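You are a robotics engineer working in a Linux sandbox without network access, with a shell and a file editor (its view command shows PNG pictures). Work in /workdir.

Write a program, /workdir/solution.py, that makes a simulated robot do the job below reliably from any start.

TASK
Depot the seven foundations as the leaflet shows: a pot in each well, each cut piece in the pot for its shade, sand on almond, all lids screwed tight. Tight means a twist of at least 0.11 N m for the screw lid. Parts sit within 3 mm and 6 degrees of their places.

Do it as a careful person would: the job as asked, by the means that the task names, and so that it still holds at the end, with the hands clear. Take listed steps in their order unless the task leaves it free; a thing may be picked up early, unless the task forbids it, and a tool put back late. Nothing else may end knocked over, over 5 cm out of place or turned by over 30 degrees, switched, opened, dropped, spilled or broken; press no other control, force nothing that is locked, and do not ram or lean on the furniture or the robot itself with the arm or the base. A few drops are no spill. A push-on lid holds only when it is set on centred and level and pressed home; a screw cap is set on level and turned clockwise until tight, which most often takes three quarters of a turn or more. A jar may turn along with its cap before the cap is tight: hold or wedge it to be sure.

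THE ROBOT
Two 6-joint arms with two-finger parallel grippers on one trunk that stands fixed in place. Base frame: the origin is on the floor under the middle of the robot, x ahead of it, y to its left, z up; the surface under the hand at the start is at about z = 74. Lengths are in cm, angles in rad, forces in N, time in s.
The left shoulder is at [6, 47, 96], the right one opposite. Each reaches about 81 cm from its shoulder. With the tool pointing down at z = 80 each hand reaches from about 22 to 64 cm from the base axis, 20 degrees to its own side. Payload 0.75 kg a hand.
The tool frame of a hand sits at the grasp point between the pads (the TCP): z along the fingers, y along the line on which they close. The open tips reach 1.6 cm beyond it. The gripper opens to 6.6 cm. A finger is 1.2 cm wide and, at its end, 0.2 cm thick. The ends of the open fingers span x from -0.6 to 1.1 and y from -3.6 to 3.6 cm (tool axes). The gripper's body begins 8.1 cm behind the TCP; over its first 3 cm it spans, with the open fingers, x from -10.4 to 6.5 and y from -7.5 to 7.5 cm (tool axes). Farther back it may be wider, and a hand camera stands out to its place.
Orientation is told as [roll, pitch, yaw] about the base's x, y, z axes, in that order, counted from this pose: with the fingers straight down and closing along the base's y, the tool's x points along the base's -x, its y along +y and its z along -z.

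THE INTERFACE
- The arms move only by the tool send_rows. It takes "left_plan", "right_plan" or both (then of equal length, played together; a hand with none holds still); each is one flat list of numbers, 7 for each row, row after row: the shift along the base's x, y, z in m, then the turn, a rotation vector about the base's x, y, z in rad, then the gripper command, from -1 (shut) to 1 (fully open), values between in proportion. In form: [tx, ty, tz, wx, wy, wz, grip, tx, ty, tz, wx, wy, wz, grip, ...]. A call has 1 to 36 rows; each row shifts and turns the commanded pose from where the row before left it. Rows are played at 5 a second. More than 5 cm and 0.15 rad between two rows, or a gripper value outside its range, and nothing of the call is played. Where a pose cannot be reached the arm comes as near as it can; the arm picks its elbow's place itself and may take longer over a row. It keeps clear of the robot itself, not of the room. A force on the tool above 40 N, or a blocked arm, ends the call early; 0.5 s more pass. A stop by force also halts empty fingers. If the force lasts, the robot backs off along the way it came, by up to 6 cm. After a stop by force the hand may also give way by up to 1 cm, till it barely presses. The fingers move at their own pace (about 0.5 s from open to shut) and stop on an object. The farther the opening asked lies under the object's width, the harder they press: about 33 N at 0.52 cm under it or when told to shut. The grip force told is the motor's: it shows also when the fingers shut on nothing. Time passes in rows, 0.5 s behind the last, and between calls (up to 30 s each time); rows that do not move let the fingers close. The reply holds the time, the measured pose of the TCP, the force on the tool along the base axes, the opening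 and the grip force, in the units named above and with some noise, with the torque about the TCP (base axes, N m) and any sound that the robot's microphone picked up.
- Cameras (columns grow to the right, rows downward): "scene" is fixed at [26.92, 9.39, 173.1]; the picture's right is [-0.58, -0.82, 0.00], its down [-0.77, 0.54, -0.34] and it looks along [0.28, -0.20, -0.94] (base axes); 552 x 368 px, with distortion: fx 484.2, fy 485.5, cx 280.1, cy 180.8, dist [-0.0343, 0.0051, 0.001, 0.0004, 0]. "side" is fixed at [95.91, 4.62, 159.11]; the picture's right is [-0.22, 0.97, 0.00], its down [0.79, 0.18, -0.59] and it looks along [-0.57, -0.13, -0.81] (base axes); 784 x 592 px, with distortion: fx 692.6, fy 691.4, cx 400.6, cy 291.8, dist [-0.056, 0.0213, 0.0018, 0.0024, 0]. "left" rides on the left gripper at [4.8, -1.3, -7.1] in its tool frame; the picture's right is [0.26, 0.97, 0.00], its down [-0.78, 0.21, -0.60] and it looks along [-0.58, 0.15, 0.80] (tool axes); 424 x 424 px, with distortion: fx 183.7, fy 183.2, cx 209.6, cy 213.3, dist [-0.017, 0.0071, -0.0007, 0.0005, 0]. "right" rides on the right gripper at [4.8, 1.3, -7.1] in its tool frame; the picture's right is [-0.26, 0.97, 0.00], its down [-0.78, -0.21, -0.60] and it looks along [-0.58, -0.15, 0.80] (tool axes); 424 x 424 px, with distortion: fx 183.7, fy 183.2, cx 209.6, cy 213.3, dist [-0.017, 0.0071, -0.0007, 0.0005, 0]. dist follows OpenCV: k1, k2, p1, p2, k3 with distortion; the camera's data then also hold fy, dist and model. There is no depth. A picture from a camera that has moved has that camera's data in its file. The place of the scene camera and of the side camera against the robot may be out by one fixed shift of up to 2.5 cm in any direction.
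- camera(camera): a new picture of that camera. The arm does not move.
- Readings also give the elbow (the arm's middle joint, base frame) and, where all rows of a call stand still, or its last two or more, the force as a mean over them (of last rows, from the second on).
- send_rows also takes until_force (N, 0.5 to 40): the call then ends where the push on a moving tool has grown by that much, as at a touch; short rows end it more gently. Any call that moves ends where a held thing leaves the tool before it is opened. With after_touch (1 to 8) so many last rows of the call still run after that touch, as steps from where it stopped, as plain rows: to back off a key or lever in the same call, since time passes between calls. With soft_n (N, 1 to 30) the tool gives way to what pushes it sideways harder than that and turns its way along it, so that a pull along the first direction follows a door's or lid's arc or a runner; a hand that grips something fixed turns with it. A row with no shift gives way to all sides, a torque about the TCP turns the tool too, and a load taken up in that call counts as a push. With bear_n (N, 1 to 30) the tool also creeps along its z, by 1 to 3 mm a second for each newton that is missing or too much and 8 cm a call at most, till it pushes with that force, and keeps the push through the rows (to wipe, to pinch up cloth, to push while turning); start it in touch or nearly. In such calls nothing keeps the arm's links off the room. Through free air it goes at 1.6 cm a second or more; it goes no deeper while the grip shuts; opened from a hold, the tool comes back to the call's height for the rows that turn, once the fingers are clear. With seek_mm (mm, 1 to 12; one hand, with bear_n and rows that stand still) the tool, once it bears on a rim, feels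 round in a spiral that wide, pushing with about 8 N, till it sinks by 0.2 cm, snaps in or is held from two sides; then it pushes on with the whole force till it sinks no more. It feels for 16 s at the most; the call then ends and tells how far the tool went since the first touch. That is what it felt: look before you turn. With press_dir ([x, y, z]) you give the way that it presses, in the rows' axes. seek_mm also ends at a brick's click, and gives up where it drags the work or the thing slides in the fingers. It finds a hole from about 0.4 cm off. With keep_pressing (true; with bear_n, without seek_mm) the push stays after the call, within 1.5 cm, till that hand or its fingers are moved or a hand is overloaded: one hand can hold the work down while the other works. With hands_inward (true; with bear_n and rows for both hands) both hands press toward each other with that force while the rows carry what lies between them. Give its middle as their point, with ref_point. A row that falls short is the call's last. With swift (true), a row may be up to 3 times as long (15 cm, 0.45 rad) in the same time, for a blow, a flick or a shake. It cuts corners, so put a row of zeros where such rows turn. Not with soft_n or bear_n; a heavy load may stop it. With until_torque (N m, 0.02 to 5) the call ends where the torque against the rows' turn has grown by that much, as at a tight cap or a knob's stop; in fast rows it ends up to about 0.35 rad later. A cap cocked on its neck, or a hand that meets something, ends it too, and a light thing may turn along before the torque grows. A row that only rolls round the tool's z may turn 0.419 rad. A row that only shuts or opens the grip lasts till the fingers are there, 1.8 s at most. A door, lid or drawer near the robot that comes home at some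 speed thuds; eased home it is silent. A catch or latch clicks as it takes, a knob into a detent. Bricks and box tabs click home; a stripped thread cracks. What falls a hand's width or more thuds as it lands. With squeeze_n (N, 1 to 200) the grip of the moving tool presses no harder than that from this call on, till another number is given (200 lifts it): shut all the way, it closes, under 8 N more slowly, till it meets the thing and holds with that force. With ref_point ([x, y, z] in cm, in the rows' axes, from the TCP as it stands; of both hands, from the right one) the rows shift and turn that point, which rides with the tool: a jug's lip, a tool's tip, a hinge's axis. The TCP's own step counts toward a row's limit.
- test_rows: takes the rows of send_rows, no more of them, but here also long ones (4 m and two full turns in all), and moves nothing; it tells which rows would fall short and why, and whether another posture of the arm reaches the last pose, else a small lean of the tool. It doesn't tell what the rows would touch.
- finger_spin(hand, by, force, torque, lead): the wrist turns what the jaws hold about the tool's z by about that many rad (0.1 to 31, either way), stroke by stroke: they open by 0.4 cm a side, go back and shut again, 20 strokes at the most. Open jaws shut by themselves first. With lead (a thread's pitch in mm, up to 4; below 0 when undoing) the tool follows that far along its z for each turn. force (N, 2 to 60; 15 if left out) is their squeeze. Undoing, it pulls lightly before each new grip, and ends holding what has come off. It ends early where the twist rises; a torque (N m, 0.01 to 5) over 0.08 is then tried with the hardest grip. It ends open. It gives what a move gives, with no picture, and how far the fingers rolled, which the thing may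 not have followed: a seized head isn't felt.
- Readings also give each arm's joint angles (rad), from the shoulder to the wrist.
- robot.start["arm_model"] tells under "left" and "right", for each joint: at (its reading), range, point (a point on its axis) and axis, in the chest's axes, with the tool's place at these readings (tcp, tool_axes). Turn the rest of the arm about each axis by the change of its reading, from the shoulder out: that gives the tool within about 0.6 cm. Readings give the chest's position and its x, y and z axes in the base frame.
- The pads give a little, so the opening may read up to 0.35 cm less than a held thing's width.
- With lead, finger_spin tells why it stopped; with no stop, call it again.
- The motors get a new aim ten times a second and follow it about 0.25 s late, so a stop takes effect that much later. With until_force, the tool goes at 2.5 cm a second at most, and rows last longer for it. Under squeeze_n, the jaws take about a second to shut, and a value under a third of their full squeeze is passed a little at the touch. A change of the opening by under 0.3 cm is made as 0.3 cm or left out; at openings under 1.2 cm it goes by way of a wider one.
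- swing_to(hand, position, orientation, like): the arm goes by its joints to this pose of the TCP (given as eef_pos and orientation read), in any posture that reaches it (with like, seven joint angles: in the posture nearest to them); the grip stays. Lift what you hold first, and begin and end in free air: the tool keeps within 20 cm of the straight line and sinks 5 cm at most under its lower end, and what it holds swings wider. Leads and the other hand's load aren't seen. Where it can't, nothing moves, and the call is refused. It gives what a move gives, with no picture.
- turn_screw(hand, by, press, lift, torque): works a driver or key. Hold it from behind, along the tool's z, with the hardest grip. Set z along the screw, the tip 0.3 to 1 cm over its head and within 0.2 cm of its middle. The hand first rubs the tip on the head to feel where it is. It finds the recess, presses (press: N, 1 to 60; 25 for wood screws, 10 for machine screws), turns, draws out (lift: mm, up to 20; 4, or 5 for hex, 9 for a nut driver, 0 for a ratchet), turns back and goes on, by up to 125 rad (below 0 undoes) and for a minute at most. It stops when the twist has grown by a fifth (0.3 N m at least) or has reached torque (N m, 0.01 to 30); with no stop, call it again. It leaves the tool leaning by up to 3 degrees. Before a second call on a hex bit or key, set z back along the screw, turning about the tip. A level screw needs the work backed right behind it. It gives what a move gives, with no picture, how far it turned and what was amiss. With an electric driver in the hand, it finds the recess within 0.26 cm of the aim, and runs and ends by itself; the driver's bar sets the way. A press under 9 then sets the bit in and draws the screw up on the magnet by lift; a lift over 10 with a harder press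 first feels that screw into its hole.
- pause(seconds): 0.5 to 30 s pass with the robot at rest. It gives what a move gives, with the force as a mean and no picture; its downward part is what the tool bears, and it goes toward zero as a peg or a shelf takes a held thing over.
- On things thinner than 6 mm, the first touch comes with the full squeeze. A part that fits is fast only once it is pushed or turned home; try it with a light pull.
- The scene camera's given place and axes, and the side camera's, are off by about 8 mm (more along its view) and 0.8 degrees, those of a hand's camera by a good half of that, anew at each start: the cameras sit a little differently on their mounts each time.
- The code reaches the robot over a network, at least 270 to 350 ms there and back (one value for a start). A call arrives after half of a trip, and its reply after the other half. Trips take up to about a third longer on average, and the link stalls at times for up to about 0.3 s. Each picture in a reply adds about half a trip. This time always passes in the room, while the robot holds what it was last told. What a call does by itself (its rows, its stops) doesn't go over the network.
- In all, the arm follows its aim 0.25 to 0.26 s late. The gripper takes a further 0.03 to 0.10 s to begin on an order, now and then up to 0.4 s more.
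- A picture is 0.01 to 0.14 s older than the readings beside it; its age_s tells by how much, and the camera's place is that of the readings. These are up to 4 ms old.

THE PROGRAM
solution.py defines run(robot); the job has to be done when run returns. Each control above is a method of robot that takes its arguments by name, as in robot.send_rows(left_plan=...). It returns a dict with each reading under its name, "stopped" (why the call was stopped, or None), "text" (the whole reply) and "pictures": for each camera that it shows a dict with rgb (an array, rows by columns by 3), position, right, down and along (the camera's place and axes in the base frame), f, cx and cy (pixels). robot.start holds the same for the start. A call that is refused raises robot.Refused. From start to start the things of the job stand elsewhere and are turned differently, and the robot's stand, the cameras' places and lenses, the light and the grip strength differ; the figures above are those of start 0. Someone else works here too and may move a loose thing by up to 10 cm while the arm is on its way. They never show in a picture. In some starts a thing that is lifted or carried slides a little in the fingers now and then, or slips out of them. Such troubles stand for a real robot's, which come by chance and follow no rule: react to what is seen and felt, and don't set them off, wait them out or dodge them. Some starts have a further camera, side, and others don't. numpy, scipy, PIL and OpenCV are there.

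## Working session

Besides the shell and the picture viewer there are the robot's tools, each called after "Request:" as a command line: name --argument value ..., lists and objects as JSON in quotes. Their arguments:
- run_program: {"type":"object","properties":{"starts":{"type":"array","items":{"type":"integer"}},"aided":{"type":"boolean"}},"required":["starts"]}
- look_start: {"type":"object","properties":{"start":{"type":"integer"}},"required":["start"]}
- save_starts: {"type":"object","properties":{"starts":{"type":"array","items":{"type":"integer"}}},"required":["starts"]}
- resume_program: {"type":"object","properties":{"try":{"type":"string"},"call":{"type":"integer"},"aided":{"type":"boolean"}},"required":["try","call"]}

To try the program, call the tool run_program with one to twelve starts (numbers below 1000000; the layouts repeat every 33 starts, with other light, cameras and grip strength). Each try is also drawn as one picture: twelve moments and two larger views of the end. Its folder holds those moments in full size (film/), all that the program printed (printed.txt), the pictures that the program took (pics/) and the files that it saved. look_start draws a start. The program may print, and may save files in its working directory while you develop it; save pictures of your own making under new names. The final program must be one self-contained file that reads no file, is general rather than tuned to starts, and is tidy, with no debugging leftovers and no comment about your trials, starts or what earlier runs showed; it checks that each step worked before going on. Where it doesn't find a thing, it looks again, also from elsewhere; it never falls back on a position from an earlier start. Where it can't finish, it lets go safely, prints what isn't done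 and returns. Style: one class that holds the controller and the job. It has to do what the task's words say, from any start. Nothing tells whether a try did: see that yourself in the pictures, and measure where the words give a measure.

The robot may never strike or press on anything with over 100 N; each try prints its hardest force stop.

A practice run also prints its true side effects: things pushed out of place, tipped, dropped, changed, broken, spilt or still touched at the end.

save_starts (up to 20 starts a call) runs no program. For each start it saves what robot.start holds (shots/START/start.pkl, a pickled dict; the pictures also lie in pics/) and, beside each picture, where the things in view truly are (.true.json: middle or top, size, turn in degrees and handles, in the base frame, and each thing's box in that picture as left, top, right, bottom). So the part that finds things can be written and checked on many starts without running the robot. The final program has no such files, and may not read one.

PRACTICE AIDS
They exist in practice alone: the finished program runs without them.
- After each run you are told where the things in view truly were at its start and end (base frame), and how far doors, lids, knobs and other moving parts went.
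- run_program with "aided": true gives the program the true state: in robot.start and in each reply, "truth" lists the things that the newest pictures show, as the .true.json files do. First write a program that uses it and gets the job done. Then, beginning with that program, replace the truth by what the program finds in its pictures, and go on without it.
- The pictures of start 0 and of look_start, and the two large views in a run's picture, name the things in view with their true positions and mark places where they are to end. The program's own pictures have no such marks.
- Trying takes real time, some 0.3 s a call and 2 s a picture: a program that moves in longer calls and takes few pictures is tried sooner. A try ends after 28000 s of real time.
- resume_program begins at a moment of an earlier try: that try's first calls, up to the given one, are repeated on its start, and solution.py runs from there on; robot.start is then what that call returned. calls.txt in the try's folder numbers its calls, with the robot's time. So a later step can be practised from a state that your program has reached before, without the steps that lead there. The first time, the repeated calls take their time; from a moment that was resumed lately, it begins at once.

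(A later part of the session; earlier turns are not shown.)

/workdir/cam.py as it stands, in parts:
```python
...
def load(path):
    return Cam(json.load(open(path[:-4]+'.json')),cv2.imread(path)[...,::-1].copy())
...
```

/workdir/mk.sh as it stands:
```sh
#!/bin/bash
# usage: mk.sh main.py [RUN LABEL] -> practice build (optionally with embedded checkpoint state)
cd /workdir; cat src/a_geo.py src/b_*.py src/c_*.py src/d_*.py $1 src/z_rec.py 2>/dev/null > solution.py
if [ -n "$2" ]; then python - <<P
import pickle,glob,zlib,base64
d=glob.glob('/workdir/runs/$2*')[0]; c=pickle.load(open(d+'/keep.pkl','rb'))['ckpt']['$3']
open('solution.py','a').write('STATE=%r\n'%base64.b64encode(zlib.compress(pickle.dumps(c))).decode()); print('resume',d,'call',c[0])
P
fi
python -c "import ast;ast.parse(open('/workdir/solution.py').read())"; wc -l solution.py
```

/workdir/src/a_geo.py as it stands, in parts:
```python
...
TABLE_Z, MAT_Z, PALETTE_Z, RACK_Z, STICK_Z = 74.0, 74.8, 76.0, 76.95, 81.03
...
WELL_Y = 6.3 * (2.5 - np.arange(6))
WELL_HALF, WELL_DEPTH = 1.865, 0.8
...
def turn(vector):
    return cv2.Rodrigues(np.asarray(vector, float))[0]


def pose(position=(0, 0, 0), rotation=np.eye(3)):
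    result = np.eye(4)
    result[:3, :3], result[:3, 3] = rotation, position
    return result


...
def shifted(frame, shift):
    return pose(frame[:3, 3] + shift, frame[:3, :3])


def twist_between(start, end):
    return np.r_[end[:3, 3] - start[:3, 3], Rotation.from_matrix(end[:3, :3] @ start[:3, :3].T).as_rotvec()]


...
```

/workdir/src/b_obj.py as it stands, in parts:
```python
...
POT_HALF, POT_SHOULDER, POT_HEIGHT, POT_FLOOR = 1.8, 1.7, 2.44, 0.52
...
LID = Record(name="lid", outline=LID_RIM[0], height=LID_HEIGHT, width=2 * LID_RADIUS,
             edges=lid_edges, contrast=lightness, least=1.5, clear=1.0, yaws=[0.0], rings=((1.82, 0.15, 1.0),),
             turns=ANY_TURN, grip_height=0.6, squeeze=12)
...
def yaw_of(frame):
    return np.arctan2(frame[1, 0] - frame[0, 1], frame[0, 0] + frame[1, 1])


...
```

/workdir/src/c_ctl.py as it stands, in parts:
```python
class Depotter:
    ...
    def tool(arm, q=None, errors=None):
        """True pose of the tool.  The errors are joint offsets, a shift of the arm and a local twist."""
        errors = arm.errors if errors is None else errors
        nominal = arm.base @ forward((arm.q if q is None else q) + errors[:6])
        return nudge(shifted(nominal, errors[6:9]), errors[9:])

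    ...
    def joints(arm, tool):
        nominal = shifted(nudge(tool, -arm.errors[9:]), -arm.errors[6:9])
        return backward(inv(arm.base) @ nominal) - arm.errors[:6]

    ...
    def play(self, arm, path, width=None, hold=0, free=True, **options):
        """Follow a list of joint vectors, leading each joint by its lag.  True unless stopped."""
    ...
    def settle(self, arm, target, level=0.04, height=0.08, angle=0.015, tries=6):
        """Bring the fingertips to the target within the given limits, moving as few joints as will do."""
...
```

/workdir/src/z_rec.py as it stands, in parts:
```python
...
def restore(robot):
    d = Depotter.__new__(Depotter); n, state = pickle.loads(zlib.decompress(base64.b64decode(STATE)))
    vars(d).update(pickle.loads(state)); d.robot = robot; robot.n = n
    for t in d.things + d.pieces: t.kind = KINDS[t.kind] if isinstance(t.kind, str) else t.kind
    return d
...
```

View /workdir/v/a.png

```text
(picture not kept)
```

```bash
cd /workdir; cat > e11.py <<'E'


def tr(robot):
    T = robot.truth; T = T['things'] if isinstance(T, dict) else T
    return ' '.join(f"{t['name'].split()[1][:3]}{(np.array(t.get('centre', t.get('top'))) - (48, -21.25, 76)).round(2).tolist()} {t['yaw']:.0f}/{t['tilt']}" for t in T if 44 < t.get('centre', t.get('top'))[0] < 52 and -24 < t.get('centre', t.get('top'))[1] < -18).replace(', ', ' ')

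def show(d, arm, label, ref):
    r = arm.reply; tw = twist_between(ref, d.tool(arm) @ arm.hold)
    print(label, tw[:3].round(2), (tw[3:5] * 1000).round(), 'Fz', r[arm.name + '_ft_force'][2], tr(d.robot), r['text'][r['text'].find('ound'):][:80] if 'ound' in r['text'] else '')

def main(robot, keep):
    d = restore(robot); arm = d.right
    top = d.tool(arm) @ arm.hold; top[:3, 3] = (-0.04, WELL_Y[5] - 0.05, PALETTE_Z - WELL_DEPTH + POT_HEIGHT)
    top = pose(top[:3, 3], turn(yaw_of(top) * Z))
    q = d.joints(arm, shifted(top, -0.18 * Z) @ inv(arm.hold))
    lift = lambda h: q - np.eye(6)[1] * h / 48
    d.settle(arm, d.tool(arm, lift(0.4)), 0.025, 0.1, 0.01, 12); show(d, arm, 'hover', top)
    q = arm.q
    for h in (0.3, 0.7):
        d.play(arm, [q + np.eye(6)[1] * k / 48 for k in (h - 0.2, h - 0.1, h)], hold=1, free=False); show(d, arm, f'down {h}', top)
    d.play(arm, [q + np.eye(6)[1] * 1.2 / 48], hold=1, free=False); show(d, arm, f'press', top)
E
./mk.sh e11.py 015 hover
```

```text
resume /workdir/runs/015_start34 call 155
1071 solution.py
```

Request:
resume_program --try "015_start34" --call 155 --aided true

```text
start 34: the program ran to its end; ended at 309 s after 8 calls; force stops 0; side effects: depot lid3 is still touched; picture: runs/019_start34/film.png
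truly, at the start (base frame, cm): square pot middle [38.2, 28.5, 75.2], turned 169.0 degrees; square pot middle [55.5, 17.5, 76.0], turned -122.0 degrees; square pot middle [64.1, 27.9, 75.2], turned -36.0 degrees; square pot middle [36.1, -6.5, 76.0], turned -145.0 degrees; square pot middle [33.3, 6.4, 76.0], turned 92.0 degrees; square pot middle [31.2, -26.2, 75.6], turned 103.0 degrees; cut cocoa piece middle [57.6, 9.5, 81.6], turned -90.0 degrees; cut chestnut piece middle [57.6, 4.5, 81.5], turned -90.0 degrees; cut amber piece middle [57.6, -0.5, 81.5], turned -90.0 degrees; cut toffee piece middle [57.6, -5.5, 81.5], turned -90.0 degrees; cut honey piece middle [57.6, -10.5, 81.5], turned -90.0 degrees; cut almond piece middle [57.6, -15.5, 81.5], turned -90.0 degrees; cut sand piece middle [57.6, -20.5, 81.5], turned -90.0 degrees; screw lid middle [60.1, -33.1, 75.1], turned 7.0 degrees; screw lid middle [49.1, -28.1, 75.3], turned 61.0 degrees; screw lid middle [43.2, -29.8, 75.3], turned -90.0 degrees
truly, at the end (base frame, cm): square pot middle [38.2, 28.5, 75.2], turned 169.0 degrees; square pot middle [55.5, 17.5, 76.0], turned -122.0 degrees; square pot middle [64.1, 27.9, 75.2], turned -36.0 degrees; square pot middle [48.0, -2.3, 76.4], turned -90.0 degrees; square pot middle [48.0, 10.2, 76.4], turned -180.0 degrees; square pot middle [47.9, -21.3, 76.4], turned 0.0 degrees; cut cocoa piece middle [57.6, 9.5, 81.6], turned -90.0 degrees; cut chestnut piece middle [57.6, 4.5, 81.5], turned -90.0 degrees; cut amber piece middle [47.8, -2.3, 76.2], turned -95.0 degrees; cut toffee piece middle [57.6, -5.5, 81.5], turned -90.0 degrees; cut honey piece middle [57.6, -10.5, 81.5], turned -90.0 degrees; cut sand piece middle [47.8, -21.3, 77.0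], turned -15.0 degrees; screw lid middle [60.1, -33.1, 75.1], turned 7.0 degrees; screw lid middle [49.1, -28.1, 75.3], turned 61.0 degrees; screw lid middle [47.9, -21.3, 77.7], turned -90.0 degrees; screw lid middle [49.3, -37.2, 74.5], turned -164.0 degrees
hover [0.14 0.06 0.28] [-1. -3.] Fz 0.5 pot[-0.1 -0.05 0.4] 0/0 san[-0.2 -0.05 1.1] -16/0 lid[0.1 0.05 2.4] -90/1 
down 0.3 [-0.06 -0.03 -0.33] [-7.  8.] Fz 1.9 pot[-0.1 -0.05 0.4] 0/0 san[-0.2 -0.05 1.1] -15/0 lid[-0.1 -0.05 1.8] -90/1 
down 0.7 [-0.02 -0.03 -0.38] [-6.  5.] Fz 7.7 pot[-0.1 -0.05 0.4] 0/0 san[-0.2 -0.05 1.0] -15/0 lid[-0.1 -0.05 1.7] -90/0 
press [-0.02 -0.07 -0.48] [-8.  9.] Fz 9.5 pot[-0.1 -0.05 0.4] 0/0 san[-0.2 -0.05 1.0] -15/0 lid[-0.1 -0.05 1.7] -90/0
```

```bash
cd /workdir; ls -ld --time-style=full-iso runs/012* runs/013* | cut -c30-; ls -l --time-style=full-iso runs/013_start34 | cut -c24-; ls -l --time-style=full-iso runs/013_start34/pics | sed -n '2p;$p' | cut -c24-; ls runs/013_start34/pics | wc -l; tail -1 runs/013_start34/calls.txt; for r in runs/012*; do ls -l --time-style=full-iso $r/pics | sed -n '2p;$p' | cut -c30-; done
python - <<'E'
import pickle,numpy as np
A=pickle.load(open('/workdir/all_truth.pkl','rb')); print(type(A),len(A)); k=list(A)[0] if isinstance(A,dict) else 0; print(str(A[k])[:900])
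E
```

```text
 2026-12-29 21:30:52.511773674 +0000 runs/012_start34
 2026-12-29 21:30:53.919773726 +0000 runs/012_start40
 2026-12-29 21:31:12.143774392 +0000 runs/012_start51
 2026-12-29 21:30:52.335773668 +0000 runs/012_start55
 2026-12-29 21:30:52.139773661 +0000 runs/012_start62
 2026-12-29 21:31:13.651774447 +0000 runs/012_start76
 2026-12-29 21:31:11.307774361 +0000 runs/012_start87
 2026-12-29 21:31:08.563774261 +0000 runs/012_start94
 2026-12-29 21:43:38.731801679 +0000 runs/013_start34

t     2814 1970-01-01 00:00:00.000000000 +0000 calls.txt
t     4096 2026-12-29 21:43:38.715801678 +0000 film
t  1099143 1970-01-01 00:00:00.000000000 +0000 film.png
t 19705862 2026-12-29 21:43:29.819801353 +0000 keep.pkl
t   571488 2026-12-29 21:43:29.811801353 +0000 log.pkl
t     4096 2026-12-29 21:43:29.785396274 +0000 pics
t     5682 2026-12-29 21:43:29.807801353 +0000 printed.txt
t    55800 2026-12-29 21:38:32.759752968 +0000 solution.py
t    273 1970-01-01 00:00:00.000000000 +0000 000_left.json
t 272864 1970-01-01 00:00:00.000000000 +0000 169_right.png
96
141 276.2 s camera
73 1970-01-01 00:00:00.000000000 +0000 000_left.json
61 1970-01-01 00:00:00.000000000 +0000 048_side.png
72 1970-01-01 00:00:00.000000000 +0000 000_left.json
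34 1970-01-01 00:00:00.000000000 +0000 048_side.png
73 1970-01-01 00:00:00.000000000 +0000 000_left.json
75 1970-01-01 00:00:00.000000000 +0000 048_side.png
71 1970-01-01 00:00:00.000000000 +0000 000_left.json
80 1970-01-01 00:00:00.000000000 +0000 048_side.png
74 1970-01-01 00:00:00.000000000 +0000 000_left.json
89 1970-01-01 00:00:00.000000000 +0000 048_side.png
72 1970-01-01 00:00:00.000000000 +0000 000_left.json
21 1970-01-01 00:00:00.000000000 +0000 048_side.png
72 1970-01-01 00:00:00.000000000 +0000 000_left.json
29 1970-01-01 00:00:00.000000000 +0000 048_side.png
72 1970-01-01 00:00:00.000000000 +0000 000_left.json
39 1970-01-01 00:00:00.000000000 +0000 048_side.png
<class 'dict'> 33
(array([ 48. , -10.5,   0. ]), [{'name': 'cut almond piece', 'centre': [57.6, -20.5, 81.5], 'size': [1.8, 1.8, 0.9], 'yaw': -90.0, 'tilt': 0, 'foot_top_z': [81.0, 82.0]}, {'name': 'cut amber piece', 'centre': [57.6, -5.5, 81.5], 'size': [1.8, 1.8, 1.0], 'yaw': -90.0, 'tilt': 0, 'foot_top_z': [81.0, 82.0]}, {'name': 'cut chestnut piece', 'centre': [57.6, -0.5, 81.5], 'size': [1.8, 1.8, 1.0], 'yaw': -90.0, 'tilt': 0, 'foot_top_z': [81.0, 82.1]}, {'name': 'cut cocoa piece', 'centre': [57.6, 4.5, 81.6], 'size': [1.8, 1.8, 1.0], 'yaw': -90.0, 'tilt': 0, 'foot_top_z': [81.0, 82.1]}, {'name': 'cut honey piece', 'centre': [57.6, -15.5, 81.5], 'size': [1.8, 1.8, 0.9], 'yaw': -90.0, 'tilt': 0, 'foot_top_z': [81.0, 82.0]}, {'name': 'cut sand piece', 'centre': [57.6, -25.5, 81.5], 'size': [1.8, 1.8, 0.9], 'yaw': -90.0, 'tilt': 0, 'foot_top_z': [81.0, 81.9]}, {'name': 'cut toffee piece', 'centre': [5
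```

```bash
cd /workdir; cat runs/013_start34/printed.txt | cut -c1-200 | head -90
```

```text
left fingers 111 0.99 | 1 199 0.88; 1 244 0.88; 1 275 0.85; 1 282 0.82; 1 105 0.86; 1 65 0.98; 1 107 0.86; 1 213 0.87; right fingers 110 0.98 | 1 238 0.87; 1 250 0.89; 1 308 0.89; 1 267 0.76; 1 118 0.
found pot [-11.9  -1.   74.9] 0 1.67
found pot [-14.7  11.9  74.9] 0 1.58
found pot [-16.5 -20.7  74.6] 14 1.49
found pot [16.2 33.4 74.1] 0 1.06
found pot [-9.7 34.  74.1] 0 1.05
found lid [  1.3 -31.7  74. ] 0 1.73
found lid [-19.2 -13.9  74.1] 0 1.69
found lid [ 11.9 -27.4  74.9] 25 1.6
found lid [  1.1 -22.6  75. ] 0 1.53
found lid [ -4.8 -24.3  74.9] 0 1.4
found lid [-9.5 -9.1 74.8] 0 1.38
== checkpoint ready 35
plan right 0.0 [-16.506 -20.668  74.583] 5
   sight pot 1.34 [ 0.045  0.054 -0.084] 113
      settle [ 2.2  1.1  0.1  1.9 -4.6  0.3] [3, 4, 5]
   grip 3.56 10.2
   hold 1.25 [ 0.021 -0.014 -0.089 -0.018  0.005 -0.   ] [0.007 0.006 0.014 0.006 0.004 0.005] 65 [-0.036  0.    -0.002  0.001  0.001 -0.001]
== checkpoint held5 42
      settle [ 1.4  0.9  0.4  5.7 -7.1 -4.6] [3, 4, 5]
      settle [-2.2 -1.5 -0.1 -5.4  7.2  4.5] [3, 4, 5]
      stage (0.1, -0.25, 0.30000000000000004) [-0.032 -0.028 -0.093 -0.     0.002 -0.004] [-1.3, -1.3, 3.5]
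      stage (0.1, 0.25, 0.20000000000000007) [-0.235 -0.177  0.036 -0.003  0.003 -0.004] [9.4, 6.3, -3.5]
      stage (0, 0.2, -0.1) [-0.088 -0.067 -0.189 -0.002  0.009  0.002] [-4.0, -3.2, 1.3]
      stage (0, 0, -0.2) [ 0.033  0.1   -0.27   0.001  0.004  0.001] [-7.0, -4.8, 4.1]
   inserted [ 0.022  0.102 -0.069  0.001  0.004  0.001]
plan right 12.000000000000002 [-11.893  -1.001  74.865] 2
   sight pot 1.63 [ 0.06   0.045 -0.016] 169
      settle [-0.6 -1.2 -1.6 -1.8  5.7 -1.8] [1, 3, 4, 5]
      settle [ 1.6 -0.6  0.4  1.2 -4.3 -2.6] [3, 4, 5]
   grip 3.56 10.6
   hold 1.52 [ 0.058 -0.004 -0.048 -0.002  0.001 -0.003] [0.007 0.005 0.012 0.005 0.003 0.005] 116 [-0.008 -0.015 -0.03   0.002 -0.004  0.001]
== checkpoint held2 62
      stage (0.1, -0.25, 0.30000000000000004) [-0.081 -0.126 -0.202 -0.006  0.003  0.004] [-9.4, -9.3, 2.7]
      stage (0.1, 0.25, 0.20000000000000007) [-0.227 -0.223  0.02  -0.011  0.007  0.004] [12.3, 12.2, -4.5]
      stage (0, 0.2, -0.1) [-0.083 -0.13  -0.27  -0.011  0.009  0.   ] [-6.3, -5.9, 1.8]
      stage (0, 0, -0.2) [-0.049 -0.084 -0.331 -0.004  0.004 -0.002] [-10.9, -10.9, 4.9]
   inserted [-0.059 -0.096 -0.131 -0.004  0.004 -0.002]
plan left 0.0 [-14.668  11.932  74.896] 0
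   sight pot 1.66 [ 0.034 -0.054 -0.099] 135
      settle [-1.7 -1.7  1.1 -2.   1.2 -2.6] [1, 3, 4, 5]
   grip 3.56 10.5
   hold 1.56 [ 0.049  0.024 -0.035 -0.006 -0.001 -0.001] [0.008 0.006 0.016 0.006 0.004 0.006] 86 [ 0.026 -0.048  0.019 -0.001  0.002 -0.   ]
== checkpoint held0 80
      stage (0.1, -0.25, 0.30000000000000004) [-0.034  0.011 -0.105  0.001  0.001  0.003] [0.1, -1.8, 2.8]
      stage (0.1, 0.25, 0.20000000000000007) [-0.282  0.19  -0.026  0.007  0.011 -0.003] [11.2, -10.0, -5.9]
      stage (0, 0.2, -0.1) [-0.187  0.133 -0.148  0.002  0.007  0.003] [-6.9, 5.9, 2.3]
      stage (0, 0, -0.2) [-0.087  0.033 -0.229  0.002  0.007 -0.002] [-6.8, 6.3, 4.4]
   inserted [-0.107  0.039 -0.026  0.002  0.007 -0.002]
== checkpoint pots 90
plan left 33.0 [ 9.59  5.   81.  ] 2
   sight piece 1.22 [ 0.167 -0.105  0.068] 32
      settle [-2.2 -2.2  0.2 -2.8  4.6 -0.7] [3, 4, 5]
   grip 1.68 4.2
   hold 1.54 [-0.105  0.015  0.031  0.     0.006 -0.   ] [0.045 0.023 0.093 0.014 0.023 0.019] 28 [ 0.014 -0.     0.015 -0.001 -0.    -0.002]
   hold 1.55 [-0.02   0.005  0.014 -0.002 -0.005  0.002] [0.044 0.022 0.092 0.014 0.024 0.019] 105 [ 0.099 -0.009  0.03   0.001  0.008  0.001]
      settle [-1.2  1.  -3.9  4.6  2.3  1.1] [1, 3, 4, 5]
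      settle [-0.2  0.3 -2.6  2.1 -2.4  2.5] [1, 3, 4, 5]
   hold 1.59 [ 0.004 -0.003 -0.002 -0.001 -0.008  0.001] [0.044 0.022 0.093 0.014 0.023 0.019] 91 [ 0.029 -0.012  0.012  0.003  0.005  0.002]
   at [ 0.034 -0.01  -0.109  0.005  0.005  0.004]
== checkpoint piece2 103
plan right 9.0 [  9.59 -10.    81.  ] 5
   sight piece 1.32 [ 0.008 -0.005  0.025] 34
      settle [ 1.8 -2.4  0.3 -5.2 -1.4 -3.4] [3, 4, 5]
   grip 1.72 2.7
   hold 0.89 [-0.159  0.012 -0.029 -0.001 -0.013  0.   ] [0.055 0.026 0.077 0.015 0.038 0.02 ] 32 [ 0.001 -0.018  0.009 -0.001 -0.001  0.   ]
   hold 1.58 [-0.072 -0.017  0.057 -0.001  0.006  0.   ] [0.025 0.014 0.046 0.015 0.032 0.02 ] 63 [-0.081  0.012  0.042 -0.002 -0.    -0.   ]
      settle [-1.9 -0.4 -2.9 -3.4  7.3 -0.4] [1, 3, 4, 5]
      settle [ 0.6 -0.8 -1.  -5.2 -3.8 -1.7] [1, 3, 4, 5]
   hold 1.54 [-0.047 -0.023  0.107 -0.001  0.006  0.   ] [0.025 0.011 0.046 0.015 0.031 0.02 ] 53 [-0.002 -0.006  0.001 -0.003  0.    -0.002]
   at [-0.03  -0.079  0.162 -0.004 -0.01  -0.003]
== checkpoint piece5 120
plan right 0.0 [  9.59 -15.    81.  ] 5
   sight piece 1.12 [-0.018  0.016  0.001] 69
      settle [ 0.4  0.3  3.2 -0.3  0.2 -4.9] [1, 3, 4, 5]
      settle [ 1.4  1.4  3.4  3.2 -3.6  2.2] [1, 3, 4, 5]
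      settle [-1.  -0.1 -2.  -4.3  8.8  1.8] [1, 3, 4, 5]
      settle [-0.7 -0.3 -3.1 -3.8  6.7 -3.4] [1, 3, 4, 5]
      settle [-1.1 -0.6 -2.8 -5.   8.   5.6] [1, 3, 4, 5]
   grip 1.72 2.3
   hold 0.25 [0.104 0.055 0.078 0.    0.001 0.   ] [0.056 0.038 0.133 0.015 0.04  0.02 ] 60 [-0.031  0.002  0.056 -0.    -0.002  0.001]
   hold 1.13 [-0.215 -0.021 -0.146 -0.001 -0.007 -0.   ] [0.034 0.015 0.049 0.015 0.037 0.02 ] 98 [-0.029  0.021 -0.044 -0.006 -0.003 -0.001]
   hold 0.87 [ 0.009 -0.001  0.036  0.    -0.004 -0.   ] [0.052 0.021 0.069 0.015 0.038 0.02 ] 69 [ 0.013  0.019  0.012 -0.    -0.001 -0.   ]
   at [ 0.02   0.082  0.204  0.004  0.007 -1.302]
== checkpoint piece6 138
== checkpoint pieces 141
```

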